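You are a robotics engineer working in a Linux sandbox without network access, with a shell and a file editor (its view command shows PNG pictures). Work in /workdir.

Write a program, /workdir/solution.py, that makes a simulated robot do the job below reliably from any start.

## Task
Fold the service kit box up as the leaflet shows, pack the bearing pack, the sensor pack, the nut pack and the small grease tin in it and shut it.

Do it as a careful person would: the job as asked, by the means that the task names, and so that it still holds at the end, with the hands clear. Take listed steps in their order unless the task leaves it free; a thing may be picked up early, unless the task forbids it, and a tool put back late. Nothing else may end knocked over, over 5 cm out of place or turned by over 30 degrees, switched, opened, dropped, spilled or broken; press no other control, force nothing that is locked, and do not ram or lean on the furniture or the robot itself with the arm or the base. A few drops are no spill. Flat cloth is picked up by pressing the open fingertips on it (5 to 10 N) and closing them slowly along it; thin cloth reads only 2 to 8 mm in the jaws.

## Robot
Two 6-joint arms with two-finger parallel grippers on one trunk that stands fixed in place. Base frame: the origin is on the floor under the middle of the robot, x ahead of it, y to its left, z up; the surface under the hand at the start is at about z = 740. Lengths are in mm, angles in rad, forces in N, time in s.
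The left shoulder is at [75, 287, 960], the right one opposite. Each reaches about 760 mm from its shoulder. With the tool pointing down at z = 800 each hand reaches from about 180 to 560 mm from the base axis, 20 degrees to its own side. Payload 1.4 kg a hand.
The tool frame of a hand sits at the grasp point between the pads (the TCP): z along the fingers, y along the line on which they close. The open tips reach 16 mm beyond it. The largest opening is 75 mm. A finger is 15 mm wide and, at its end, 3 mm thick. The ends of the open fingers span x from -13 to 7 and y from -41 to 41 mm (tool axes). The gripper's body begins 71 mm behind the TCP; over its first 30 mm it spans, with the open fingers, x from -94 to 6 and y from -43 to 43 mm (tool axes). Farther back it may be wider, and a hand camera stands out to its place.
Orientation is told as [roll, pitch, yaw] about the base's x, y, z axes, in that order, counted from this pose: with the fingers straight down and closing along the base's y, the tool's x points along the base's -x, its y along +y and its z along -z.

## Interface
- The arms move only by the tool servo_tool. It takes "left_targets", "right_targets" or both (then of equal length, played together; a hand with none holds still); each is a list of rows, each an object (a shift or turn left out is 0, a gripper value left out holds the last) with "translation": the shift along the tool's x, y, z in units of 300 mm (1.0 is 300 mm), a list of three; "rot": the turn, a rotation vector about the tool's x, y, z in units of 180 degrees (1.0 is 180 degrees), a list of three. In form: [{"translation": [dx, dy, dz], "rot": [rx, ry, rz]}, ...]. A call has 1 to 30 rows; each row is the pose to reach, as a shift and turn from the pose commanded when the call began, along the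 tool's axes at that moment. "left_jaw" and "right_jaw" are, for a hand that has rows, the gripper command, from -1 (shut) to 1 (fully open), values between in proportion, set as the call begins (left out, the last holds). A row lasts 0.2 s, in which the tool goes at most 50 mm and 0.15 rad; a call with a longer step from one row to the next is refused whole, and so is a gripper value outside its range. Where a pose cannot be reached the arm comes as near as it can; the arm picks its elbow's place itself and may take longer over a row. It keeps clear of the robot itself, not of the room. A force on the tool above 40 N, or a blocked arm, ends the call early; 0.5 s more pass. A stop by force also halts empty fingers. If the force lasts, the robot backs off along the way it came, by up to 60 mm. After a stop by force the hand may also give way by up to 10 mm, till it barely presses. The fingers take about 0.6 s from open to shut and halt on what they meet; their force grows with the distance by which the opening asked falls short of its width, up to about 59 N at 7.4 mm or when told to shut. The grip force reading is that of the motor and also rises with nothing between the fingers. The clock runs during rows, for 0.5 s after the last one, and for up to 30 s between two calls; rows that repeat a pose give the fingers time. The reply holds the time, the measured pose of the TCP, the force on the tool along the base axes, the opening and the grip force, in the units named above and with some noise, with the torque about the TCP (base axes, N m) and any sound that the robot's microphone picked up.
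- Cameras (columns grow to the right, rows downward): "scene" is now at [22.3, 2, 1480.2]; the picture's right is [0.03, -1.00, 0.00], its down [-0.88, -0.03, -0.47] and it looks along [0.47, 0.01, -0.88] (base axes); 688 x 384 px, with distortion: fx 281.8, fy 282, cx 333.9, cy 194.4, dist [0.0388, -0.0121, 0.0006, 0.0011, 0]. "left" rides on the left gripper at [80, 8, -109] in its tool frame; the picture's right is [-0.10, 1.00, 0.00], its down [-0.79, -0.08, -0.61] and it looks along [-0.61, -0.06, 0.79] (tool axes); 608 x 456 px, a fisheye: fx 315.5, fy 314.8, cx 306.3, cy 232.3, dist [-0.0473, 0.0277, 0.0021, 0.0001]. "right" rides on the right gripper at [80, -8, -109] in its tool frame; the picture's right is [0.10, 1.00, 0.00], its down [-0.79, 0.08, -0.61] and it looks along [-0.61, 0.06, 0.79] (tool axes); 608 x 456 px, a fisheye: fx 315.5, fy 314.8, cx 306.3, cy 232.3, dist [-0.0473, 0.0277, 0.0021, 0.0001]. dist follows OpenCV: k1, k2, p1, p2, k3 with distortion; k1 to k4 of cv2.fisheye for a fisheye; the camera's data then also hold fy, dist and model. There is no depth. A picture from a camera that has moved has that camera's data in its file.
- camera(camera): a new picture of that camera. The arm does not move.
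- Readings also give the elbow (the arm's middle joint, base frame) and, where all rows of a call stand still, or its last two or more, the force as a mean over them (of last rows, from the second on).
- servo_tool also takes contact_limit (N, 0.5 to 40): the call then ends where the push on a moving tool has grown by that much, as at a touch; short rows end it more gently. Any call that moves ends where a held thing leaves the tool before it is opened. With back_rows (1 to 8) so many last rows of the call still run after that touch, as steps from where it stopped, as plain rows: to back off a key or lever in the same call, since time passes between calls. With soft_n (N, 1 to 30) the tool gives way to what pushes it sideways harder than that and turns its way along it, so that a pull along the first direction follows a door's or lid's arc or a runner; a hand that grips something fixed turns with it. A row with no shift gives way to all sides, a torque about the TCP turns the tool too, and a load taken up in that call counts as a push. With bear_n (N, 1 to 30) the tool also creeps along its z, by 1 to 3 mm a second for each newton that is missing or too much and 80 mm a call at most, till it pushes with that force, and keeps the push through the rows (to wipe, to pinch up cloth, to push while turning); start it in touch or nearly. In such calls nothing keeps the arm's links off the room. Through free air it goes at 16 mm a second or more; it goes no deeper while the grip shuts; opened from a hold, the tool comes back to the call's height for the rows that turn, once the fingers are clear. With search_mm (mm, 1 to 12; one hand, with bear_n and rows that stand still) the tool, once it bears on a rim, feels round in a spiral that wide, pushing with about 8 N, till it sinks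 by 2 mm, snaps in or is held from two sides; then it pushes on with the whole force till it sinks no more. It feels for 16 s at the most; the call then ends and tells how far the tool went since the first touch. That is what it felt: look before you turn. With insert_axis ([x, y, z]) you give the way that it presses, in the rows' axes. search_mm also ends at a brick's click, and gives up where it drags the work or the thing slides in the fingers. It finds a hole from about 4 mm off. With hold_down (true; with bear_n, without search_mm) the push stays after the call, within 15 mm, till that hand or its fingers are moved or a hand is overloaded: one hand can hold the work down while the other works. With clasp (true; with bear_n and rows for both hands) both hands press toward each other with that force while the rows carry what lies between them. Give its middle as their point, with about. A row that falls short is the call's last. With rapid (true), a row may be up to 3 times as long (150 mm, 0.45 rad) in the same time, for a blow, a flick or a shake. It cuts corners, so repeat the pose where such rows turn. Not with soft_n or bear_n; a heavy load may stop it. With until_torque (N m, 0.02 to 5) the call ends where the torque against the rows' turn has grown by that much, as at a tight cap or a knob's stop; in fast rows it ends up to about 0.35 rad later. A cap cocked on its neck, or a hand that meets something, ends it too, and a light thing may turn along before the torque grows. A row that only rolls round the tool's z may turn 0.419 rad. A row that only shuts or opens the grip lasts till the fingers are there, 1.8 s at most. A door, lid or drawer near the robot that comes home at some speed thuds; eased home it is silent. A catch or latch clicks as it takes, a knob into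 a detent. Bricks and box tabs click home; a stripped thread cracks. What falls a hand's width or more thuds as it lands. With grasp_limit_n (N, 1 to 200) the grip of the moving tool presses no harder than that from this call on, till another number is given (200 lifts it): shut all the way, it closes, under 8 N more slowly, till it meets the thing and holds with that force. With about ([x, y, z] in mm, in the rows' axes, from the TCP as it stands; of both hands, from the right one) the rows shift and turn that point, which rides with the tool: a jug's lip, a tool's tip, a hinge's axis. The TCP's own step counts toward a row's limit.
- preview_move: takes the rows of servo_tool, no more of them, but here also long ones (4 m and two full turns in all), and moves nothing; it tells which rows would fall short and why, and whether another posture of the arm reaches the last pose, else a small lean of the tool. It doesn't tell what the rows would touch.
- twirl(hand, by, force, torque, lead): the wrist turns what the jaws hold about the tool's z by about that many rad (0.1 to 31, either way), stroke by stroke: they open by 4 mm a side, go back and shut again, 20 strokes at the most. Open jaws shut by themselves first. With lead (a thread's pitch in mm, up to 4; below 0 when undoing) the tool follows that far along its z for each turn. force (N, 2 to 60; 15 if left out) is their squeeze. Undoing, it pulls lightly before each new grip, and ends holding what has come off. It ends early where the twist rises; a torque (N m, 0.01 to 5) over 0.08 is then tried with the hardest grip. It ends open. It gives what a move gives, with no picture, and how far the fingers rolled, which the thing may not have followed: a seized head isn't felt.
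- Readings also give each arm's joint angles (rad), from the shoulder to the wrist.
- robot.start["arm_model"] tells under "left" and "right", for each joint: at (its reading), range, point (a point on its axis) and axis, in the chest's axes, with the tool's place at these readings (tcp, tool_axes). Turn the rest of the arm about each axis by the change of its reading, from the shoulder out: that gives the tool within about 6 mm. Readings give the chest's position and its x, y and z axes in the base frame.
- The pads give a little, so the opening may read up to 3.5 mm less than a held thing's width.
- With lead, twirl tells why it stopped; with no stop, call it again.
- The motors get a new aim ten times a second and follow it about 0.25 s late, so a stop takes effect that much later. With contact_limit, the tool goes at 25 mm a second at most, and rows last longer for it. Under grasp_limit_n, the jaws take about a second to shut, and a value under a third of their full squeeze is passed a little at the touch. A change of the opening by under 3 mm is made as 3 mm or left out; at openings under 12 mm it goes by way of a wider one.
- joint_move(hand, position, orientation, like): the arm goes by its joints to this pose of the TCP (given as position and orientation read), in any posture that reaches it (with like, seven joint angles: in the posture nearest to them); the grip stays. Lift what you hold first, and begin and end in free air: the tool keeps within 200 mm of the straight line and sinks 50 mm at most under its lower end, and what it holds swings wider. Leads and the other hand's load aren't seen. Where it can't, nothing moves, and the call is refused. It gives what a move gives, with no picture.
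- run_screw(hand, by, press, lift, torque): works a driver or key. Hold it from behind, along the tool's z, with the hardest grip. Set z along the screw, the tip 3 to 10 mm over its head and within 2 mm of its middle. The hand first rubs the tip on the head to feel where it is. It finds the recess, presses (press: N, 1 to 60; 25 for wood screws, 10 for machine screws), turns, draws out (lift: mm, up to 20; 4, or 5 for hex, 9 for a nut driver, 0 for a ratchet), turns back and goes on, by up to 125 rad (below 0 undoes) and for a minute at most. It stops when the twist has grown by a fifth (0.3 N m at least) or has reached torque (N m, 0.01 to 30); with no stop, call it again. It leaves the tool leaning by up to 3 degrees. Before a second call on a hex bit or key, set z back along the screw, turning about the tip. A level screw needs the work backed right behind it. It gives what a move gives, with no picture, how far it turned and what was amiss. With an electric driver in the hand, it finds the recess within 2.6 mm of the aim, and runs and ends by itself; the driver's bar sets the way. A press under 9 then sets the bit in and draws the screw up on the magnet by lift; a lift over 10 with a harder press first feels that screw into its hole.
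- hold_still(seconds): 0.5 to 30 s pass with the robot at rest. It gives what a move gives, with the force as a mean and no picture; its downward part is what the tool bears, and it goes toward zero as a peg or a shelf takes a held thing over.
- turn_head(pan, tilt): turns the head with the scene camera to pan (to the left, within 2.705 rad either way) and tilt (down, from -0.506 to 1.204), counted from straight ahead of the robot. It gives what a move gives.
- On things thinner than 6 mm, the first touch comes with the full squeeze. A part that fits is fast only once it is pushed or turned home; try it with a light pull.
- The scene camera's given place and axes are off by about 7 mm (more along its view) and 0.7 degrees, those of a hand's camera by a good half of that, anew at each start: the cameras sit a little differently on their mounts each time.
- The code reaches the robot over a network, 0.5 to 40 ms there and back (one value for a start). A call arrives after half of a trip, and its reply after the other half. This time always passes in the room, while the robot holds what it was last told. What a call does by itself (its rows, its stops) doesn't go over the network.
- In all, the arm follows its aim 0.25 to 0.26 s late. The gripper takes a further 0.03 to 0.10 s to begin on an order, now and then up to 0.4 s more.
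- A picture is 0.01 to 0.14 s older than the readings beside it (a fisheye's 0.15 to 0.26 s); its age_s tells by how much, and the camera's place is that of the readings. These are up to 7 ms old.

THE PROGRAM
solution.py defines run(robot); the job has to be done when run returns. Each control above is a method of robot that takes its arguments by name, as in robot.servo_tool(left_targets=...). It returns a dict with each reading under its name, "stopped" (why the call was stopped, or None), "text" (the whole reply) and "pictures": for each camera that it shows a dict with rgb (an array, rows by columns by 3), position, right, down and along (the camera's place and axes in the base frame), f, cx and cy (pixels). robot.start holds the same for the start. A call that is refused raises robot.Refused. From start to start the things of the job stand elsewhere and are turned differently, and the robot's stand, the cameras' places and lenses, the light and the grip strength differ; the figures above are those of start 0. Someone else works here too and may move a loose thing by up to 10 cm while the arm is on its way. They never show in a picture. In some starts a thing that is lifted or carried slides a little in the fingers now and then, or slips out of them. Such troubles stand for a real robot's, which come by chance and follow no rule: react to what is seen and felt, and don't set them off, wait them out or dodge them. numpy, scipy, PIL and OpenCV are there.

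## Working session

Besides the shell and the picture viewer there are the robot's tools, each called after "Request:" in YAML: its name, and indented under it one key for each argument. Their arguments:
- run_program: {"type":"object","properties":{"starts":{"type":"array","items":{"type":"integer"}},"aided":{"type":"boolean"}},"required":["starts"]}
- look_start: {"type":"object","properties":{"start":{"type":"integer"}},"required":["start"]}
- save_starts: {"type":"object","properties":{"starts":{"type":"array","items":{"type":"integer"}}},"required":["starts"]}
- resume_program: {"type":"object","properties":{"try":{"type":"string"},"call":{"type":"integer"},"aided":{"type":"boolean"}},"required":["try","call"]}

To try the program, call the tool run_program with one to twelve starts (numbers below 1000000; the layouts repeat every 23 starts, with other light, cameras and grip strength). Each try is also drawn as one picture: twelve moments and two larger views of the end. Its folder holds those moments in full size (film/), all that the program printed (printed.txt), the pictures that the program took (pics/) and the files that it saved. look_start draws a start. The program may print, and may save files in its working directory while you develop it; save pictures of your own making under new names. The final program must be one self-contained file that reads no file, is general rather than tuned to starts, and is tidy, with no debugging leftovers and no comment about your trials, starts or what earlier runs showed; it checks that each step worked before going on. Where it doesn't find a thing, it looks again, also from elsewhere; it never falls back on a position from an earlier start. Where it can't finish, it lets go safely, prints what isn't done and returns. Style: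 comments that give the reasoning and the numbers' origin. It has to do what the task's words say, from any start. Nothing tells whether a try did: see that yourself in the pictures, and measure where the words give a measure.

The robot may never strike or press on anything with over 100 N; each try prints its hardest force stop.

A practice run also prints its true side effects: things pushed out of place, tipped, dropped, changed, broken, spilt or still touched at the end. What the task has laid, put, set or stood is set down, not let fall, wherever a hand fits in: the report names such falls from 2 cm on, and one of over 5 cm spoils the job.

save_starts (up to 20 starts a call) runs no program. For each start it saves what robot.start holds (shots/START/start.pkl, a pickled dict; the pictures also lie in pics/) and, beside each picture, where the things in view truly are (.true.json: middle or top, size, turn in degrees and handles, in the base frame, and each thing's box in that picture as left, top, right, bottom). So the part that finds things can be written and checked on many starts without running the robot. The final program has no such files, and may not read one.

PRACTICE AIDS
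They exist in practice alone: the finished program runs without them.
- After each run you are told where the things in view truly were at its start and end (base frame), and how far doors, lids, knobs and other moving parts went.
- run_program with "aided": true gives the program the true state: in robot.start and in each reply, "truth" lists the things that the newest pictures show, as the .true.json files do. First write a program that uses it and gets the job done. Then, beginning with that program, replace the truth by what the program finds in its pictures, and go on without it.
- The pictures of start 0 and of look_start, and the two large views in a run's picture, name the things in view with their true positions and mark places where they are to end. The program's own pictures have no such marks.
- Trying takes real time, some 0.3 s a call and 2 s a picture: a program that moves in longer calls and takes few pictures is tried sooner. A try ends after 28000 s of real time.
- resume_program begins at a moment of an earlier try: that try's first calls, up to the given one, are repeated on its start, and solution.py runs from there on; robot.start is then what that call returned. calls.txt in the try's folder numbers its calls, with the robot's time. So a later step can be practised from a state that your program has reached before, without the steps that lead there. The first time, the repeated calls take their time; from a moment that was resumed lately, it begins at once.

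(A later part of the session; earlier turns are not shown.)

Request:
run_program:
  starts: [136,137,138,139,140,141,142,143,144,145,146,147]
  aided: false

```text
start 136: the program ran to its end; ended at 1725 s after 963 calls; force stops 1, the hardest at 40 N; side effects: none; picture: runs/128_start136/film.png
truly, at the start (base frame, mm): service kit box middle [475.0, 178.0, 741.0], turned 24.0 degrees; bearing pack middle [467.0, -138.0, 749.0], turned 98.0 degrees; service kit box inside top [474.0, 180.0, 743.0], turned 24.0 degrees; sensor pack middle [393.0, -57.0, 749.0], turned -172.0 degrees; nut pack middle [622.0, -143.0, 749.0], turned -45.0 degrees; small grease tin middle [400.0, -294.0, 749.0], turned -101.0 degrees; service kit box left side middle [368.0, 131.0, 741.0], turned to 0.0 degrees (shut 90.0, open 0.0); service kit box left back ear middle [327.0, 224.0, 741.0], turned to 0.0 degrees (shut 90.0, open 0.0); service kit box left front ear middle [410.0, 37.0, 741.0], turned to -0.0 degrees (shut 90.0, open 0.0); service kit box left lid wing middle [295.0, 320.0, 741.0], turned to 0.0 degrees (shut 90.0, open 0.0); service kit box back wall middle [433.0, 272.0, 741.0], turned to -0.0 degrees (shut 90.0, open 0.0); service kit box lid middle [394.0, 360.0, 741.0], turned to -0.0 degrees (shut 90.0, open 0.0); service kit box front wall middle [517.0, 85.0, 741.0], turned to -0.0 degrees (shut 90.0, open 0.0); service kit box wall top middle [528.0, 59.0, 741.0], turned to -0.0 degrees (shut 90.0, open 0.0); service kit box inner wall middle [540.0, 33.0, 741.0], turned to -0.0 degrees (shut 90.0, open 0.0); service kit box right side middle [582.0, 226.0, 741.0], turned to -0.0 degrees (shut 90.0, open 0.0)
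truly, at the end (base frame, mm): service kit box middle [403.0, -7.0, 741.0], turned -1.0 degrees; service kit box inside top [403.0, -5.0, 743.0], turned -1.0 degrees; service kit box wall top middle [402.0, -80.0, 793.0], turned to 88.5 degrees (shut 90.0, open 0.0); service kit box left front ear middle [339.0, -79.0, 767.0], turned to 89.6 degrees (shut 90.0, open 0.0); service kit box front wall middle [402.0, -84.0, 767.0], turned to 89.4 degrees (shut 90.0, open 0.0); service kit box inner wall middle [402.0, -77.0, 768.0], turned to 90.7 degrees (shut 90.0, open 0.0)
truly, parts that move: service kit box left side turns from 90 (shut) to 0 (open) degrees: 0 at the start, 0 to 145.3 on the way, 89.7 at the end; service kit box left back ear turns from 90 (shut) to 0 (open) degrees: 0 at the start, -20.9 to 150.8 on the way, 89.5 at the end; service kit box left front ear turns from 90 (shut) to 0 (open) degrees: -0 at the start, -20.6 to 149.9 on the way, 89.6 at the end; service kit box left lid wing turns from 90 (shut) to 0 (open) degrees: 0 at the start, 0 to 163.9 on the way, 96.8 at the end; service kit box back wall turns from 90 (shut) to 0 (open) degrees: -0 at the start, -3.4 to 90.5 on the way, 87.6 at the end; service kit box lid turns from 90 (shut) to 0 (open) degrees: -0 at the start, -5 to 93.6 on the way, 93.6 at the end; service kit box front wall turns from 90 (shut) to 0 (open) degrees: -0 at the start, -0.1 to 92.8 on the way, 89.4 at the end; service kit box wall top turns from 90 (shut) to 0 (open) degrees: -0 at the start, -19.1 to 90 on the way, 88.5 at the end
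roll of the inner wall: the inner wall has jammed
The box is folded, packed and shut.

start 137: the program ran to its end; ended at 1708 s after 883 calls; force stops 0; side effects: none; picture: runs/128_start137/film.png
truly, at the start (base frame, mm): service kit box middle [494.0, 104.0, 741.0], turned 33.0 degrees; bearing pack middle [453.0, -120.0, 749.0], turned 98.0 degrees; service kit box inside top [493.0, 105.0, 743.0], turned 33.0 degrees; sensor pack middle [399.0, -337.0, 749.0], turned 35.0 degrees; nut pack middle [404.0, -210.0, 749.0], turned 90.0 degrees; small grease tin middle [276.0, -286.0, 749.0], turned -128.0 degrees; service kit box left back ear middle [341.0, 126.0, 741.0], turned to 0.0 degrees (shut 90.0, open 0.0); service kit box left lid wing middle [295.0, 216.0, 741.0], turned to 0.0 degrees (shut 90.0, open 0.0); service kit box left side middle [396.0, 40.0, 741.0], turned to 0.0 degrees (shut 90.0, open 0.0); service kit box left front ear middle [452.0, -46.0, 741.0], turned to -0.0 degrees (shut 90.0, open 0.0); service kit box back wall middle [438.0, 190.0, 741.0], turned to -0.0 degrees (shut 90.0, open 0.0); service kit box lid middle [386.0, 271.0, 741.0], turned to 0.0 degrees (shut 90.0, open 0.0); service kit box inner wall middle [581.0, -30.0, 741.0], turned to -0.0 degrees (shut 90.0, open 0.0); service kit box wall top middle [566.0, -6.0, 741.0], turned to -0.0 degrees (shut 90.0, open 0.0); service kit box lid flap middle [335.0, 349.0, 741.0], turned to 0.0 degrees (shut 90.0, open 0.0); service kit box front wall middle [550.0, 18.0, 741.0], turned to -0.0 degrees (shut 90.0, open 0.0)
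truly, at the end (base frame, mm): service kit box middle [402.0, 22.0, 741.0], turned 9.0 degrees; service kit box back wall middle [390.0, 99.0, 767.0], turned to 87.6 degrees (shut 90.0, open 0.0); service kit box left back ear middle [329.0, 84.0, 767.0], turned to 89.5 degrees (shut 90.0, open 0.0)
truly, parts that move: service kit box left back ear turns from 90 (shut) to 0 (open) degrees: 0 at the start, -13.1 to 149.2 on the way, 89.5 at the end; service kit box left lid wing turns from 90 (shut) to 0 (open) degrees: 0 at the start, 0 to 155.1 on the way, 92.3 at the end; service kit box left side turns from 90 (shut) to 0 (open) degrees: 0 at the start, 0 to 142.3 on the way, 90.2 at the end; service kit box left front ear turns from 90 (shut) to 0 (open) degrees: -0 at the start, -12.9 to 148.7 on the way, 89.6 at the end; service kit box back wall turns from 90 (shut) to 0 (open) degrees: -0 at the start, -1 to 90.5 on the way, 87.6 at the end; service kit box lid turns from 90 (shut) to 0 (open) degrees: 0 at the start, -11.8 to 93.6 on the way, 93.6 at the end; service kit box inner wall turns from 90 (shut) to 0 (open) degrees: -0 at the start, -0 to 122.1 on the way, 90.3 at the end; service kit box wall top turns from 90 (shut) to 0 (open) degrees: -0 at the start, -0.1 to 90.6 on the way, 88.9 at the end
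The box is folded, packed and shut.

start 138: the program ran to its end; ended at 1754 s after 901 calls; force stops 0; side effects: none; picture: runs/128_start138/film.png
truly, at the start (base frame, mm): service kit box middle [415.0, 151.0, 741.0], turned 14.0 degrees; bearing pack middle [307.0, -151.0, 749.0], turned -67.0 degrees; service kit box inside top [415.0, 153.0, 743.0], turned 14.0 degrees; sensor pack middle [399.0, -339.0, 749.0], turned 152.0 degrees; nut pack middle [581.0, -71.0, 749.0], turned 156.0 degrees; small grease tin middle [476.0, -195.0, 749.0], turned 170.0 degrees; service kit box left side middle [302.0, 122.0, 741.0], turned to 0.0 degrees (shut 90.0, open 0.0); service kit box left front ear middle [328.0, 22.0, 741.0], turned to -0.0 degrees (shut 90.0, open 0.0); service kit box left back ear middle [277.0, 220.0, 741.0], turned to 0.0 degrees (shut 90.0, open 0.0); service kit box front wall middle [441.0, 52.0, 741.0], turned to -0.0 degrees (shut 90.0, open 0.0); service kit box wall top middle [448.0, 24.0, 741.0], turned to -0.0 degrees (shut 90.0, open 0.0); service kit box inner wall middle [455.0, -4.0, 741.0], turned to -0.0 degrees (shut 90.0, open 0.0); service kit box back wall middle [390.0, 250.0, 741.0], turned to -0.0 degrees (shut 90.0, open 0.0); service kit box left lid wing middle [262.0, 320.0, 741.0], turned to 0.0 degrees (shut 90.0, open 0.0); service kit box lid middle [366.0, 344.0, 741.0], turned to 0.0 degrees (shut 90.0, open 0.0); service kit box right side middle [529.0, 180.0, 741.0], turned to 0.0 degrees (shut 90.0, open 0.0)
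truly, at the end (base frame, mm): service kit box middle [403.0, 27.0, 741.0], turned 10.0 degrees; service kit box inside top [403.0, 29.0, 743.0], turned 10.0 degrees; service kit box back wall middle [390.0, 102.0, 767.0], turned to 90.0 degrees (shut 90.0, open 0.0)
truly, parts that move: service kit box left side turns from 90 (shut) to 0 (open) degrees: 0 at the start, 0 to 141.9 on the way, 89.5 at the end; service kit box left front ear turns from 90 (shut) to 0 (open) degrees: -0 at the start, -11.9 to 148.7 on the way, 89.6 at the end; service kit box left back ear turns from 90 (shut) to 0 (open) degrees: 0 at the start, -12.2 to 150.1 on the way, 89.6 at the end; service kit box front wall turns from 90 (shut) to 0 (open) degrees: -0 at the start, -1.1 to 90.5 on the way, 89.4 at the end; service kit box wall top turns from 90 (shut) to 0 (open) degrees: -0 at the start, -0.1 to 89.4 on the way, 87.7 at the end; service kit box inner wall turns from 90 (shut) to 0 (open) degrees: -0 at the start, -0 to 124.5 on the way, 91.5 at the end; service kit box back wall turns from 90 (shut) to 0 (open) degrees: -0 at the start, -1.9 to 90.5 on the way, 90 at the end; service kit box left lid wing turns from 90 (shut) to 0 (open) degrees: 0 at the start, 0 to 156.2 on the way, 92.8 at the end
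The box is folded, packed and shut.

start 139: the program ran to its end; ended at 1695 s after 902 calls; force stops 0; side effects: none; picture: runs/128_start139/film.png
truly, at the start (base frame, mm): service kit box middle [389.0, 69.0, 741.0], turned -3.0 degrees; bearing pack middle [422.0, -259.0, 749.0], turned 171.0 degrees; service kit box inside top [389.0, 71.0, 743.0], turned -3.0 degrees; sensor pack middle [522.0, -142.0, 749.0], turned 13.0 degrees; nut pack middle [259.0, -225.0, 749.0], turned 166.0 degrees; small grease tin middle [281.0, -153.0, 749.0], turned -7.0 degrees; service kit box left side middle [272.0, 75.0, 741.0], turned to 0.0 degrees (shut 90.0, open 0.0); service kit box left front ear middle [267.0, -28.0, 741.0], turned to -0.0 degrees (shut 90.0, open 0.0); service kit box left back ear middle [277.0, 176.0, 741.0], turned to 0.0 degrees (shut 90.0, open 0.0); service kit box front wall middle [384.0, -33.0, 741.0], turned to -0.0 degrees (shut 90.0, open 0.0); service kit box wall top middle [383.0, -62.0, 741.0], turned to -0.0 degrees (shut 90.0, open 0.0); service kit box inner wall middle [382.0, -90.0, 741.0], turned to -0.0 degrees (shut 90.0, open 0.0); service kit box back wall middle [394.0, 171.0, 741.0], turned to -0.0 degrees (shut 90.0, open 0.0); service kit box left lid wing middle [292.0, 276.0, 741.0], turned to 0.0 degrees (shut 90.0, open 0.0); service kit box right side middle [506.0, 64.0, 741.0], turned to 0.0 degrees (shut 90.0, open 0.0); service kit box right front ear middle [501.0, -39.0, 741.0], turned to -0.0 degrees (shut 90.0, open 0.0)
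truly, at the end (base frame, mm): service kit box middle [370.0, -36.0, 741.0], turned -9.0 degrees; service kit box inside top [371.0, -34.0, 743.0], turned -9.0 degrees; service kit box wall top middle [358.0, -109.0, 793.0], turned to 89.4 degrees (shut 90.0, open 0.0); service kit box front wall middle [358.0, -112.0, 767.0], turned to 89.4 degrees (shut 90.0, open 0.0); service kit box inner wall middle [359.0, -105.0, 767.0], turned to 89.8 degrees (shut 90.0, open 0.0); service kit box lid flap middle [360.0, -100.0, 771.0], turned to 87.1 degrees (shut 90.0, open 0.0); service kit box left front ear middle [297.0, -98.0, 767.0], turned to 89.6 degrees (shut 90.0, open 0.0)
truly, parts that move: service kit box left side turns from 90 (shut) to 0 (open) degrees: 0 at the start, 0 to 140.5 on the way, 89.5 at the end; service kit box left front ear turns from 90 (shut) to 0 (open) degrees: -0 at the start, -9 to 149.9 on the way, 89.6 at the end; service kit box left back ear turns from 90 (shut) to 0 (open) degrees: 0 at the start, -9.3 to 150.1 on the way, 89.4 at the end; service kit box front wall turns from 90 (shut) to 0 (open) degrees: -0 at the start, -0.2 to 91.8 on the way, 89.4 at the end; service kit box wall top turns from 90 (shut) to 0 (open) degrees: -0 at the start, -0.2 to 90.3 on the way, 89.4 at the end; service kit box inner wall turns from 90 (shut) to 0 (open) degrees: -0 at the start, -0 to 121.3 on the way, 89.8 at the end; service kit box back wall turns from 90 (shut) to 0 (open) degrees: -0 at the start, -1.1 to 90.5 on the way, 87.5 at the end; service kit box left lid wing turns from 90 (shut) to 0 (open) degrees: 0 at the start, 0 to 159.1 on the way, 95 at the end
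The box is folded, packed and shut.

start 140: the program ran to its end; ended at 1583 s after 887 calls; force stops 0; side effects: none; picture: runs/128_start140/film.png
truly, at the start (base frame, mm): service kit box middle [472.0, 182.0, 741.0], turned -32.0 degrees; bearing pack middle [637.0, -164.0, 749.0], turned -4.0 degrees; service kit box inside top [473.0, 183.0, 743.0], turned -32.0 degrees; sensor pack middle [464.0, -260.0, 749.0], turned 78.0 degrees; nut pack middle [406.0, -94.0, 749.0], turned 171.0 degrees; small grease tin middle [497.0, -92.0, 749.0], turned 0.0 degrees; service kit box left front ear middle [318.0, 156.0, 741.0], turned to -0.0 degrees (shut 90.0, open 0.0); service kit box inner wall middle [388.0, 46.0, 741.0], turned to -0.0 degrees (shut 90.0, open 0.0); service kit box wall top middle [403.0, 70.0, 741.0], turned to -0.0 degrees (shut 90.0, open 0.0); service kit box front wall middle [418.0, 95.0, 741.0], turned to -0.0 degrees (shut 90.0, open 0.0); service kit box left side middle [372.0, 243.0, 741.0], turned to 0.0 degrees (shut 90.0, open 0.0); service kit box right front ear middle [518.0, 33.0, 741.0], turned to -0.0 degrees (shut 90.0, open 0.0); service kit box left back ear middle [425.0, 330.0, 741.0], turned to 0.0 degrees (shut 90.0, open 0.0); service kit box right side middle [572.0, 120.0, 741.0], turned to 0.0 degrees (shut 90.0, open 0.0); service kit box back wall middle [525.0, 269.0, 741.0], turned to -0.0 degrees (shut 90.0, open 0.0); service kit box right back ear middle [625.0, 207.0, 741.0], turned to 0.0 degrees (shut 90.0, open 0.0)
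truly, at the end (base frame, mm): service kit box middle [398.0, -1.0, 741.0], turned 0.0 degrees; service kit box inside top [398.0, 1.0, 743.0], turned 0.0 degrees
truly, parts that move: service kit box left front ear turns from 90 (shut) to 0 (open) degrees: -0 at the start, -25.8 to 149.5 on the way, 89.6 at the end; service kit box inner wall turns from 90 (shut) to 0 (open) degrees: -0 at the start, -0 to 120.5 on the way, 91.1 at the end; service kit box wall top turns from 90 (shut) to 0 (open) degrees: -0 at the start, -0 to 88.8 on the way, 88.1 at the end; service kit box front wall turns from 90 (shut) to 0 (open) degrees: -0 at the start, -0.1 to 90.6 on the way, 89.4 at the end; service kit box left side turns from 90 (shut) to 0 (open) degrees: 0 at the start, 0 to 147.1 on the way, 89.5 at the end; service kit box right front ear turns from 90 (shut) to 0 (open) degrees: -0 at the start, -7.7 to 149.5 on the way, 89.6 at the end; service kit box left back ear turns from 90 (shut) to 0 (open) degrees: 0 at the start, -26.1 to 148.8 on the way, 89.4 at the end; service kit box right side turns from 90 (shut) to 0 (open) degrees: 0 at the start, 0 to 138.3 on the way, 89.6 at the end
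The box is folded, packed and shut.

start 141: the program ran to its end; ended at 1763 s after 983 calls; force stops 0; side effects: none; picture: runs/128_start141/film.png
truly, at the start (base frame, mm): service kit box middle [486.0, 263.0, 741.0], turned -24.0 degrees; bearing pack middle [651.0, -109.0, 749.0], turned 101.0 degrees; service kit box inside top [486.0, 265.0, 743.0], turned -24.0 degrees; sensor pack middle [559.0, -204.0, 749.0], turned 7.0 degrees; nut pack middle [579.0, -5.0, 749.0], turned 26.0 degrees; small grease tin middle [674.0, 45.0, 749.0], turned 93.0 degrees; service kit box left front ear middle [337.0, 218.0, 741.0], turned to -0.0 degrees (shut 90.0, open 0.0); service kit box inner wall middle [420.0, 118.0, 741.0], turned to -0.0 degrees (shut 90.0, open 0.0); service kit box wall top middle [432.0, 144.0, 741.0], turned to -0.0 degrees (shut 90.0, open 0.0); service kit box front wall middle [444.0, 170.0, 741.0], turned to -0.0 degrees (shut 90.0, open 0.0); service kit box left side middle [379.0, 311.0, 741.0], turned to 0.0 degrees (shut 90.0, open 0.0); service kit box right front ear middle [550.0, 122.0, 741.0], turned to -0.0 degrees (shut 90.0, open 0.0); service kit box left back ear middle [421.0, 404.0, 741.0], turned to 0.0 degrees (shut 90.0, open 0.0); service kit box back wall middle [528.0, 357.0, 741.0], turned to -0.0 degrees (shut 90.0, open 0.0); service kit box right side middle [593.0, 215.0, 741.0], turned to 0.0 degrees (shut 90.0, open 0.0)
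truly, at the end (base frame, mm): service kit box middle [446.0, 0.0, 741.0], turned -1.0 degrees; service kit box inside top [446.0, 1.0, 743.0], turned -1.0 degrees
truly, parts that move: service kit box left front ear turns from 90 (shut) to 0 (open) degrees: -0 at the start, -27.8 to 149 on the way, 89.6 at the end; service kit box inner wall turns from 90 (shut) to 0 (open) degrees: -0 at the start, -0 to 121.6 on the way, 91 at the end; service kit box wall top turns from 90 (shut) to 0 (open) degrees: -0 at the start, -0.4 to 89.7 on the way, 88.2 at the end; service kit box front wall turns from 90 (shut) to 0 (open) degrees: -0 at the start, -0.1 to 90.6 on the way, 89.4 at the end; service kit box left side turns from 90 (shut) to 0 (open) degrees: 0 at the start, 0 to 148.1 on the way, 89.6 at the end; service kit box right front ear turns from 90 (shut) to 0 (open) degrees: -0 at the start, -3.9 to 150 on the way, 89.8 at the end; service kit box left back ear turns from 90 (shut) to 0 (open) degrees: 0 at the start, -27.8 to 150.2 on the way, 89.4 at the end; service kit box back wall turns from 90 (shut) to 0 (open) degrees: -0 at the start, -1.7 to 90.5 on the way, 87.6 at the end
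The box is folded, packed and shut.

start 142: the program ran to its end; ended at 1704 s after 863 calls; force stops 0; side effects: none; picture: runs/128_start142/film.png
truly, at the start (base frame, mm): service kit box middle [428.0, 188.0, 741.0], turned 13.0 degrees; bearing pack middle [408.0, -57.0, 749.0], turned 118.0 degrees; service kit box inside top [428.0, 190.0, 743.0], turned 13.0 degrees; sensor pack middle [380.0, -208.0, 749.0], turned -178.0 degrees; nut pack middle [541.0, -155.0, 749.0], turned -47.0 degrees; small grease tin middle [259.0, 4.0, 749.0], turned -108.0 degrees; service kit box back wall middle [406.0, 288.0, 741.0], turned to -0.0 degrees (shut 90.0, open 0.0); service kit box left side middle [314.0, 162.0, 741.0], turned to 0.0 degrees (shut 90.0, open 0.0); service kit box left back ear middle [292.0, 261.0, 741.0], turned to 0.0 degrees (shut 90.0, open 0.0); service kit box lid middle [384.0, 382.0, 741.0], turned to 0.0 degrees (shut 90.0, open 0.0); service kit box front wall middle [451.0, 88.0, 741.0], turned to -0.0 degrees (shut 90.0, open 0.0); service kit box left lid wing middle [280.0, 362.0, 741.0], turned to 0.0 degrees (shut 90.0, open 0.0); service kit box right side middle [543.0, 214.0, 741.0], turned to 0.0 degrees (shut 90.0, open 0.0); service kit box right back ear middle [520.0, 313.0, 741.0], turned to 0.0 degrees (shut 90.0, open 0.0); service kit box left front ear middle [337.0, 62.0, 741.0], turned to -0.0 degrees (shut 90.0, open 0.0); service kit box wall top middle [457.0, 60.0, 741.0], turned to -0.0 degrees (shut 90.0, open 0.0)
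truly, at the end (base frame, mm): service kit box middle [400.0, 52.0, 741.0], turned -11.0 degrees; service kit box inside top [400.0, 53.0, 743.0], turned -11.0 degrees; service kit box left back ear middle [352.0, 136.0, 767.0], turned to 89.6 degrees (shut 90.0, open 0.0); service kit box back wall middle [414.0, 127.0, 767.0], turned to 89.9 degrees (shut 90.0, open 0.0)
truly, parts that move: service kit box back wall turns from 90 (shut) to 0 (open) degrees: -0 at the start, -1.2 to 90.5 on the way, 89.9 at the end; service kit box left side turns from 90 (shut) to 0 (open) degrees: 0 at the start, 0 to 143.9 on the way, 89.5 at the end; service kit box left back ear turns from 90 (shut) to 0 (open) degrees: 0 at the start, -17.2 to 149.3 on the way, 89.6 at the end; service kit box lid turns from 90 (shut) to 0 (open) degrees: 0 at the start, -11.8 to 92.7 on the way, 92.7 at the end; service kit box front wall turns from 90 (shut) to 0 (open) degrees: -0 at the start, -1.2 to 91.3 on the way, 89.4 at the end; service kit box left lid wing turns from 90 (shut) to 0 (open) degrees: 0 at the start, 0 to 156.3 on the way, 92.5 at the end; service kit box right side turns from 90 (shut) to 0 (open) degrees: 0 at the start, 0 to 136.3 on the way, 89.5 at the end; service kit box right back ear turns from 90 (shut) to 0 (open) degrees: 0 at the start, -2.5 to 149.3 on the way, 89.6 at the end
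small grease tin: it is not held
The box is folded, packed and shut.

start 143: the program ran to its end; ended at 1603 s after 901 calls; force stops 0; side effects: none; picture: runs/128_start143/film.png
truly, at the start (base frame, mm): service kit box middle [427.0, 171.0, 741.0], turned -10.0 degrees; bearing pack middle [500.0, -257.0, 749.0], turned 83.0 degrees; service kit box inside top [428.0, 173.0, 743.0], turned -10.0 degrees; sensor pack middle [410.0, -100.0, 749.0], turned 93.0 degrees; nut pack middle [575.0, -89.0, 749.0], turned -108.0 degrees; small grease tin middle [340.0, -281.0, 749.0], turned 38.0 degrees; service kit box left front ear middle [294.0, 91.0, 741.0], turned to -0.0 degrees (shut 90.0, open 0.0); service kit box left side middle [312.0, 192.0, 741.0], turned to 0.0 degrees (shut 90.0, open 0.0); service kit box front wall middle [409.0, 71.0, 741.0], turned to -0.0 degrees (shut 90.0, open 0.0); service kit box wall top middle [404.0, 42.0, 741.0], turned to -0.0 degrees (shut 90.0, open 0.0); service kit box inner wall middle [399.0, 14.0, 741.0], turned to -0.0 degrees (shut 90.0, open 0.0); service kit box left back ear middle [330.0, 292.0, 741.0], turned to 0.0 degrees (shut 90.0, open 0.0); service kit box back wall middle [445.0, 272.0, 741.0], turned to -0.0 degrees (shut 90.0, open 0.0); service kit box right front ear middle [524.0, 50.0, 741.0], turned to -0.0 degrees (shut 90.0, open 0.0); service kit box right side middle [543.0, 151.0, 741.0], turned to 0.0 degrees (shut 90.0, open 0.0); service kit box left lid wing middle [358.0, 389.0, 741.0], turned to 0.0 degrees (shut 90.0, open 0.0)
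truly, at the end (base frame, mm): service kit box middle [411.0, 17.0, 741.0], turned 10.0 degrees; service kit box inside top [410.0, 19.0, 743.0], turned 10.0 degrees; sensor pack middle [377.0, -11.0, 752.0], turned -80.0 degrees; service kit box back wall middle [397.0, 94.0, 767.0], turned to 87.5 degrees (shut 90.0, open 0.0)
truly, parts that move: service kit box left front ear turns from 90 (shut) to 0 (open) degrees: -0 at the start, -25.3 to 149.6 on the way, 89.6 at the end; service kit box left side turns from 90 (shut) to 0 (open) degrees: 0 at the start, 0 to 145.3 on the way, 89.5 at the end; service kit box front wall turns from 90 (shut) to 0 (open) degrees: -0 at the start, -0.2 to 90.7 on the way, 89.4 at the end; service kit box wall top turns from 90 (shut) to 0 (open) degrees: -0 at the start, -0.3 to 90 on the way, 88.5 at the end; service kit box inner wall turns from 90 (shut) to 0 (open) degrees: -0 at the start, -0 to 120.6 on the way, 90.7 at the end; service kit box left back ear turns from 90 (shut) to 0 (open) degrees: 0 at the start, -25.2 to 149.2 on the way, 89.4 at the end; service kit box back wall turns from 90 (shut) to 0 (open) degrees: -0 at the start, -1.1 to 90.5 on the way, 87.5 at the end; service kit box right front ear turns from 90 (shut) to 0 (open) degrees: -0 at the start, -5.2 to 139.4 on the way, 89.6 at the end
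The box is folded, packed and shut.

start 144: the program ran to its end; ended at 1552 s after 855 calls; force stops 0; side effects: none; picture: runs/128_start144/film.png
truly, at the start (base frame, mm): service kit box middle [352.0, 119.0, 741.0], turned -23.0 degrees; bearing pack middle [320.0, -295.0, 749.0], turned -26.0 degrees; service kit box inside top [353.0, 120.0, 743.0], turned -23.0 degrees; sensor pack middle [506.0, -277.0, 749.0], turned -168.0 degrees; nut pack middle [530.0, -92.0, 749.0], turned 151.0 degrees; small grease tin middle [407.0, -209.0, 749.0], turned -59.0 degrees; service kit box front wall middle [312.0, 24.0, 741.0], turned to -0.0 degrees (shut 90.0, open 0.0); service kit box left front ear middle [204.0, 70.0, 741.0], turned to -0.0 degrees (shut 90.0, open 0.0); service kit box wall top middle [301.0, -2.0, 741.0], turned to -0.0 degrees (shut 90.0, open 0.0); service kit box inner wall middle [289.0, -28.0, 741.0], turned to -0.0 degrees (shut 90.0, open 0.0); service kit box left side middle [244.0, 165.0, 741.0], turned to 0.0 degrees (shut 90.0, open 0.0); service kit box right front ear middle [419.0, -22.0, 741.0], turned to -0.0 degrees (shut 90.0, open 0.0); service kit box back wall middle [392.0, 213.0, 741.0], turned to -0.0 degrees (shut 90.0, open 0.0); service kit box right side middle [460.0, 73.0, 741.0], turned to 0.0 degrees (shut 90.0, open 0.0); service kit box left back ear middle [284.0, 258.0, 741.0], turned to 0.0 degrees (shut 90.0, open 0.0); service kit box right back ear middle [500.0, 166.0, 741.0], turned to 0.0 degrees (shut 90.0, open 0.0)
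truly, at the end (base frame, mm): service kit box middle [404.0, 32.0, 741.0], turned 10.0 degrees; service kit box back wall middle [390.0, 108.0, 767.0], turned to 87.5 degrees (shut 90.0, open 0.0); service kit box left back ear middle [329.0, 93.0, 767.0], turned to 89.4 degrees (shut 90.0, open 0.0)
truly, parts that move: service kit box front wall turns from 90 (shut) to 0 (open) degrees: -0 at the start, -0.1 to 91.7 on the way, 89.4 at the end; service kit box left front ear turns from 90 (shut) to 0 (open) degrees: -0 at the start, -10.4 to 149.9 on the way, 89.6 at the end; service kit box wall top turns from 90 (shut) to 0 (open) degrees: -0 at the start, -0.1 to 90 on the way, 88.4 at the end; service kit box inner wall turns from 90 (shut) to 0 (open) degrees: -0 at the start, -0 to 122.5 on the way, 90.8 at the end; service kit box left side turns from 90 (shut) to 0 (open) degrees: 0 at the start, 0 to 141.1 on the way, 89.5 at the end; service kit box right front ear turns from 90 (shut) to 0 (open) degrees: -0 at the start, -9.9 to 140.3 on the way, 89.6 at the end; service kit box back wall turns from 90 (shut) to 0 (open) degrees: -0 at the start, -1.1 to 90.5 on the way, 87.5 at the end; service kit box right side turns from 90 (shut) to 0 (open) degrees: 0 at the start, 0 to 139.3 on the way, 89.5 at the end
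The box is folded, packed and shut.

start 145: the program ran to its end; ended at 1674 s after 882 calls; force stops 0; side effects: none; picture: runs/128_start145/film.png
truly, at the start (base frame, mm): service kit box middle [470.0, 299.0, 741.0], turned 151.0 degrees; bearing pack middle [414.0, -43.0, 749.0], turned 100.0 degrees; service kit box inside top [470.0, 298.0, 743.0], turned 151.0 degrees; sensor pack middle [543.0, -199.0, 749.0], turned 92.0 degrees; nut pack middle [719.0, -43.0, 749.0], turned -148.0 degrees; small grease tin middle [559.0, -49.0, 749.0], turned 99.0 degrees; service kit box lid flap middle [327.0, 45.0, 741.0], turned to 0.0 degrees (shut 90.0, open 0.0); service kit box right lid wing middle [278.0, 175.0, 741.0], turned to 0.0 degrees (shut 90.0, open 0.0); service kit box lid middle [373.0, 126.0, 741.0], turned to -0.0 degrees (shut 90.0, open 0.0); service kit box right back ear middle [319.0, 268.0, 741.0], turned to 0.0 degrees (shut 90.0, open 0.0); service kit box back wall middle [420.0, 210.0, 741.0], turned to -0.0 degrees (shut 90.0, open 0.0); service kit box left lid wing middle [464.0, 71.0, 741.0], turned to 0.0 degrees (shut 90.0, open 0.0); service kit box right side middle [368.0, 357.0, 741.0], turned to 0.0 degrees (shut 90.0, open 0.0); service kit box left back ear middle [522.0, 153.0, 741.0], turned to 0.0 degrees (shut 90.0, open 0.0); service kit box left side middle [572.0, 242.0, 741.0], turned to -0.0 degrees (shut 90.0, open 0.0); service kit box right front ear middle [419.0, 446.0, 741.0], turned to -0.0 degrees (shut 90.0, open 0.0)
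truly, at the end (base frame, mm): service kit box middle [397.0, 7.0, 741.0], turned -1.0 degrees
truly, parts that move: service kit box lid flap turns from 90 (shut) to 0 (open) degrees: 0 at the start, 0 to 119.5 on the way, 87.4 at the end; service kit box right lid wing turns from 90 (shut) to 0 (open) degrees: 0 at the start, 0 to 161.2 on the way, 95.6 at the end; service kit box lid turns from 90 (shut) to 0 (open) degrees: -0 at the start, -7.7 to 92.3 on the way, 92.3 at the end; service kit box right back ear turns from 90 (shut) to 0 (open) degrees: 0 at the start, -22.2 to 148.9 on the way, 89.4 at the end; service kit box back wall turns from 90 (shut) to 0 (open) degrees: -0 at the start, -2 to 90.6 on the way, 87.5 at the end; service kit box left lid wing turns from 90 (shut) to 0 (open) degrees: 0 at the start, 0 to 157.8 on the way, 93.6 at the end; service kit box right side turns from 90 (shut) to 0 (open) degrees: 0 at the start, 0 to 145.8 on the way, 89.6 at the end; service kit box left back ear turns from 90 (shut) to 0 (open) degrees: 0 at the start, -3.6 to 149.9 on the way, 89.4 at the end
The box is folded, packed and shut.

start 146: the program ran to its end; ended at 1771 s after 942 calls; force stops 0; side effects: none; picture: runs/128_start146/film.png
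truly, at the start (base frame, mm): service kit box middle [390.0, 288.0, 741.0], turned 15.0 degrees; bearing pack middle [553.0, -95.0, 749.0], turned 145.0 degrees; service kit box inside top [389.0, 289.0, 743.0], turned 15.0 degrees; sensor pack middle [418.0, 27.0, 749.0], turned 167.0 degrees; nut pack middle [289.0, -71.0, 749.0], turned -87.0 degrees; small grease tin middle [235.0, 88.0, 749.0], turned 178.0 degrees; service kit box left side middle [276.0, 258.0, 741.0], turned to 0.0 degrees (shut 90.0, open 0.0); service kit box left front ear middle [302.0, 159.0, 741.0], turned to -0.0 degrees (shut 90.0, open 0.0); service kit box left back ear middle [251.0, 356.0, 741.0], turned to 0.0 degrees (shut 90.0, open 0.0); service kit box front wall middle [416.0, 189.0, 741.0], turned to -0.0 degrees (shut 90.0, open 0.0); service kit box wall top middle [423.0, 161.0, 741.0], turned to -0.0 degrees (shut 90.0, open 0.0); service kit box back wall middle [364.0, 386.0, 741.0], turned to -0.0 degrees (shut 90.0, open 0.0); service kit box inner wall middle [430.0, 133.0, 741.0], turned to -0.0 degrees (shut 90.0, open 0.0); service kit box right side middle [503.0, 317.0, 741.0], turned to 0.0 degrees (shut 90.0, open 0.0); service kit box left lid wing middle [236.0, 457.0, 741.0], turned to 0.0 degrees (shut 90.0, open 0.0); service kit box right front ear middle [529.0, 218.0, 741.0], turned to -0.0 degrees (shut 90.0, open 0.0)
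truly, at the end (base frame, mm): service kit box middle [399.0, 32.0, 741.0], turned 10.0 degrees; leaflet middle [664.0, 274.0, 873.0], turned -83.0 degrees; service kit box back wall middle [385.0, 108.0, 767.0], turned to 87.5 degrees (shut 90.0, open 0.0)
truly, parts that move: service kit box left side turns from 90 (shut) to 0 (open) degrees: 0 at the start, 0 to 144.7 on the way, 89.5 at the end; service kit box left front ear turns from 90 (shut) to 0 (open) degrees: -0 at the start, -18.8 to 149.6 on the way, 89.6 at the end; service kit box left back ear turns from 90 (shut) to 0 (open) degrees: 0 at the start, -19.1 to 150.2 on the way, 89.4 at the end; service kit box front wall turns from 90 (shut) to 0 (open) degrees: -0 at the start, -0.2 to 90.6 on the way, 89.4 at the end; service kit box wall top turns from 90 (shut) to 0 (open) degrees: -0 at the start, -0.1 to 89 on the way, 87.3 at the end; service kit box back wall turns from 90 (shut) to 0 (open) degrees: -0 at the start, -1.1 to 90.5 on the way, 87.5 at the end; service kit box inner wall turns from 90 (shut) to 0 (open) degrees: -0 at the start, -0 to 124 on the way, 91.9 at the end; service kit box right side turns from 90 (shut) to 0 (open) degrees: 0 at the start, 0 to 139.4 on the way, 89.6 at the end
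bearing pack: it is not held
The box is folded, packed and shut.

start 147: the program ran to its end; ended at 1646 s after 878 calls; force stops 1, the hardest at 40 N; side effects: none; picture: runs/128_start147/film.png
truly, at the start (base frame, mm): service kit box middle [445.0, 126.0, 741.0], turned 10.0 degrees; bearing pack middle [375.0, -242.0, 749.0], turned 27.0 degrees; service kit box inside top [444.0, 128.0, 743.0], turned 10.0 degrees; sensor pack middle [473.0, -209.0, 749.0], turned -4.0 degrees; nut pack middle [573.0, -173.0, 749.0], turned 33.0 degrees; small grease tin middle [635.0, -318.0, 749.0], turned -124.0 degrees; service kit box left side middle [329.0, 107.0, 741.0], turned to 0.0 degrees (shut 90.0, open 0.0); service kit box left back ear middle [312.0, 207.0, 741.0], turned to 0.0 degrees (shut 90.0, open 0.0); service kit box left front ear middle [346.0, 6.0, 741.0], turned to -0.0 degrees (shut 90.0, open 0.0); service kit box back wall middle [428.0, 227.0, 741.0], turned to -0.0 degrees (shut 90.0, open 0.0); service kit box front wall middle [462.0, 26.0, 741.0], turned to -0.0 degrees (shut 90.0, open 0.0); service kit box wall top middle [466.0, -3.0, 741.0], turned to -0.0 degrees (shut 90.0, open 0.0); service kit box left lid wing middle [306.0, 308.0, 741.0], turned to 0.0 degrees (shut 90.0, open 0.0); service kit box inner wall middle [471.0, -31.0, 741.0], turned to -0.0 degrees (shut 90.0, open 0.0); service kit box lid middle [412.0, 323.0, 741.0], turned to 0.0 degrees (shut 90.0, open 0.0); service kit box right side middle [560.0, 146.0, 741.0], turned to 0.0 degrees (shut 90.0, open 0.0)
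truly, at the end (base frame, mm): service kit box middle [403.0, 26.0, 741.0], turned 9.0 degrees; service kit box back wall middle [391.0, 102.0, 767.0], turned to 89.4 degrees (shut 90.0, open 0.0)
truly, parts that move: service kit box left side turns from 90 (shut) to 0 (open) degrees: 0 at the start, 0 to 141.5 on the way, 89.6 at the end; service kit box left back ear turns from 90 (shut) to 0 (open) degrees: 0 at the start, -11.3 to 150.1 on the way, 89.6 at the end; service kit box left front ear turns from 90 (shut) to 0 (open) degrees: -0 at the start, -11.1 to 149.3 on the way, 89.6 at the end; service kit box back wall turns from 90 (shut) to 0 (open) degrees: -0 at the start, -1.1 to 90.5 on the way, 89.4 at the end; service kit box front wall turns from 90 (shut) to 0 (open) degrees: -0 at the start, -1.7 to 92 on the way, 89.4 at the end; service kit box wall top turns from 90 (shut) to 0 (open) degrees: -0 at the start, -0.1 to 89.6 on the way, 88.1 at the end; service kit box left lid wing turns from 90 (shut) to 0 (open) degrees: 0 at the start, 0 to 155.3 on the way, 91.9 at the end; service kit box inner wall turns from 90 (shut) to 0 (open) degrees: -0 at the start, -0 to 122 on the way, 91.1 at the end
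pinch of the side+: the hand was stopped
The box is folded, packed and shut.
```

```bash
cd /workdir; cp solution.py keep/solution_128.py; ls runs/128_start136 runs/128_start136/film; ls runs/128_start136/pics | tail -24; for d in runs/128_*; do echo $d $(ls $d/pics/*.png 2>/dev/null| wc -l); done
```

```text
runs/128_start136:
calls.txt
film
film.png
pics
printed.txt
solution.py

runs/128_start136/film:
00_0s.png
01_94s.png
02_207s.png
03_428s.png
04_546s.png
05_721s.png
06_968s.png
07_1087s.png
08_1207s.png
09_1350s.png
10_1520s.png
11_1725s.png
879_right.json
879_right.png
888_right.json
888_right.png
889_scene.json
889_scene.png
891_right.json
891_right.png
899_right.json
899_right.png
908_right.json
908_right.png
910_right.json
910_right.png
917_left.json
917_left.png
949_right.json
949_right.png
951_right.json
951_right.png
991_right.json
991_right.png
994_right.json
994_right.png
runs/128_start136 163
runs/128_start137 148
runs/128_start138 157
runs/128_start139 155
runs/128_start140 153
runs/128_start141 169
runs/128_start142 147
runs/128_start143 150
runs/128_start144 149
runs/128_start145 149
runs/128_start146 164
runs/128_start147 147
```

View /workdir/runs/128_start143/film.png

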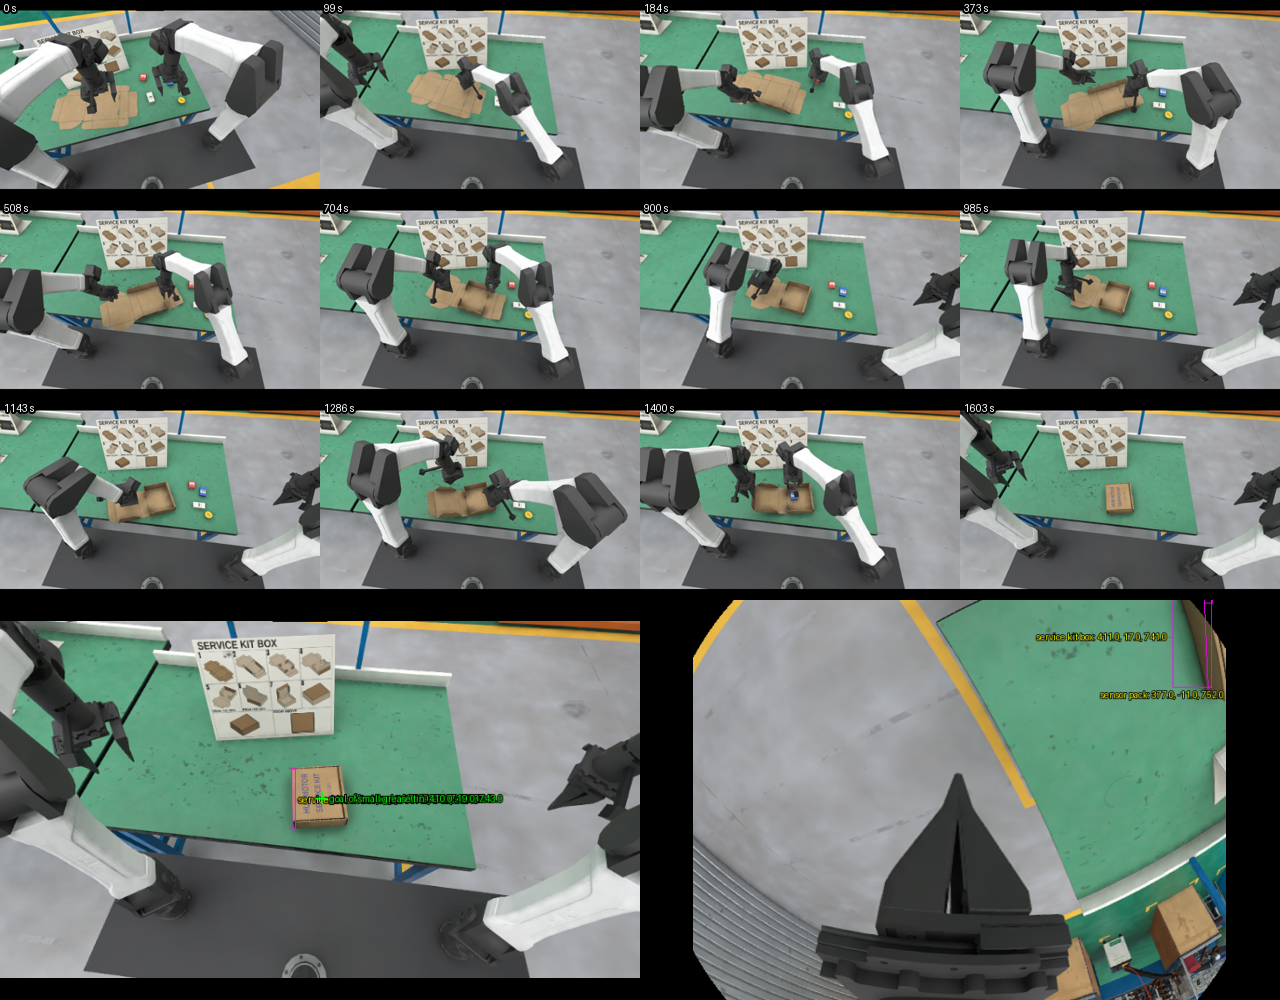

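```bash
cd /workdir; cat > dev/ends.py <<'E'
import sys,glob,os,re
from PIL import Image,ImageDraw
run=sys.argv[1]
ds=sorted(glob.glob(f'/workdir/runs/{run}_start*'))
M=Image.new('RGB',(4*400,3*300))
for i,d in enumerate(ds):
    f=sorted(glob.glob(d+'/film/*.png'))[-1]
    im=Image.open(f).convert('RGB'); w,h=im.size
    im=im.crop((int(w*.22),int(h*.02),int(w*.80),int(h*.80))).resize((400,300),Image.LANCZOS)
    ImageDraw.Draw(im).text((4,4),os.path.basename(d),fill=(255,0,0))
    M.paste(im,(i%4*400,i//4*300))
M.save('/workdir/pics/ends_%s.png'%run)
E
python3 dev/ends.py 128; for d in runs/128_start13[6-9]; do ls $d/pics/*.png | sed 's/.*\///' | sort -n | tail -12 | tr '\n' ' '; echo; done
```

```text
889_scene.png 891_right.png 899_right.png 908_right.png 910_right.png 917_left.png 949_right.png 951_right.png 991_right.png 994_right.png 1006_right.png 1007_left.png 
808_right.png 814_right.png 823_right.png 825_right.png 832_left.png 864_right.png 866_right.png 910_right.png 913_right.png 925_right.png 926_left.png 927_scene.png 
828_right.png 835_right.png 844_right.png 846_right.png 853_left.png 884_right.png 886_right.png 927_right.png 930_right.png 942_right.png 943_left.png 944_scene.png 
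832_scene.png 834_right.png 838_right.png 847_right.png 849_right.png 856_left.png 887_right.png 889_right.png 928_right.png 931_right.png 943_right.png 944_left.png 
```

View /workdir/pics/ends_128.png

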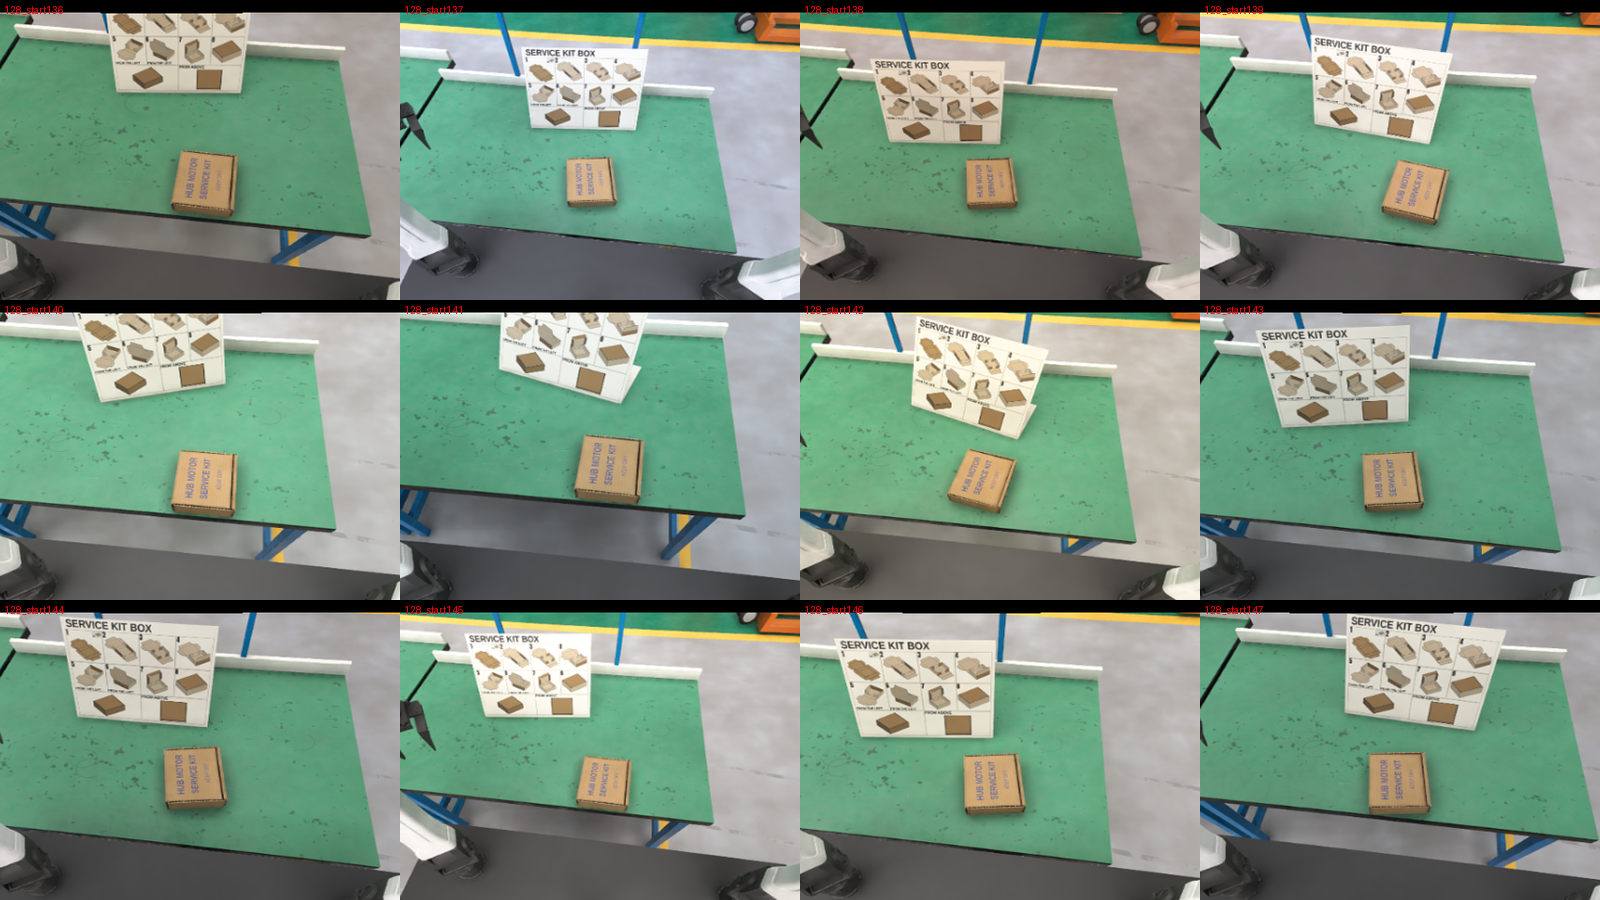

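```bash
cd /workdir; cat > dev/ins.py <<'E'
import sys,glob,os,re
from PIL import Image,ImageDraw
run=sys.argv[1]
ds=sorted(glob.glob(f'/workdir/runs/{run}_start*'))
M=Image.new('RGB',(4*400,3*300))
for i,d in enumerate(ds):
    fs=sorted(glob.glob(d+'/pics/*.png'),key=lambda f:int(os.path.basename(f).split('_')[0]))
    ns=[int(os.path.basename(f).split('_')[0]) for f in fs]
    # last scene picture that is followed by at least 9 more pictures: before the last carry
    k=[j for j,f in enumerate(fs) if 'scene' in f and len(fs)-j>10][-1]
    f=fs[k+3+int(sys.argv[2]) if len(sys.argv)>2 else k+3]
    im=Image.open(f).convert('RGB').resize((400,300),Image.LANCZOS)
    ImageDraw.Draw(im).text((4,4),os.path.basename(d)+' '+os.path.basename(f),fill=(255,0,0))
    M.paste(im,(i%4*400,i//4*300))
M.save('/workdir/pics/ins_%s.png'%run)
E
python3 dev/ins.py 128
```

```text
(no output)
```

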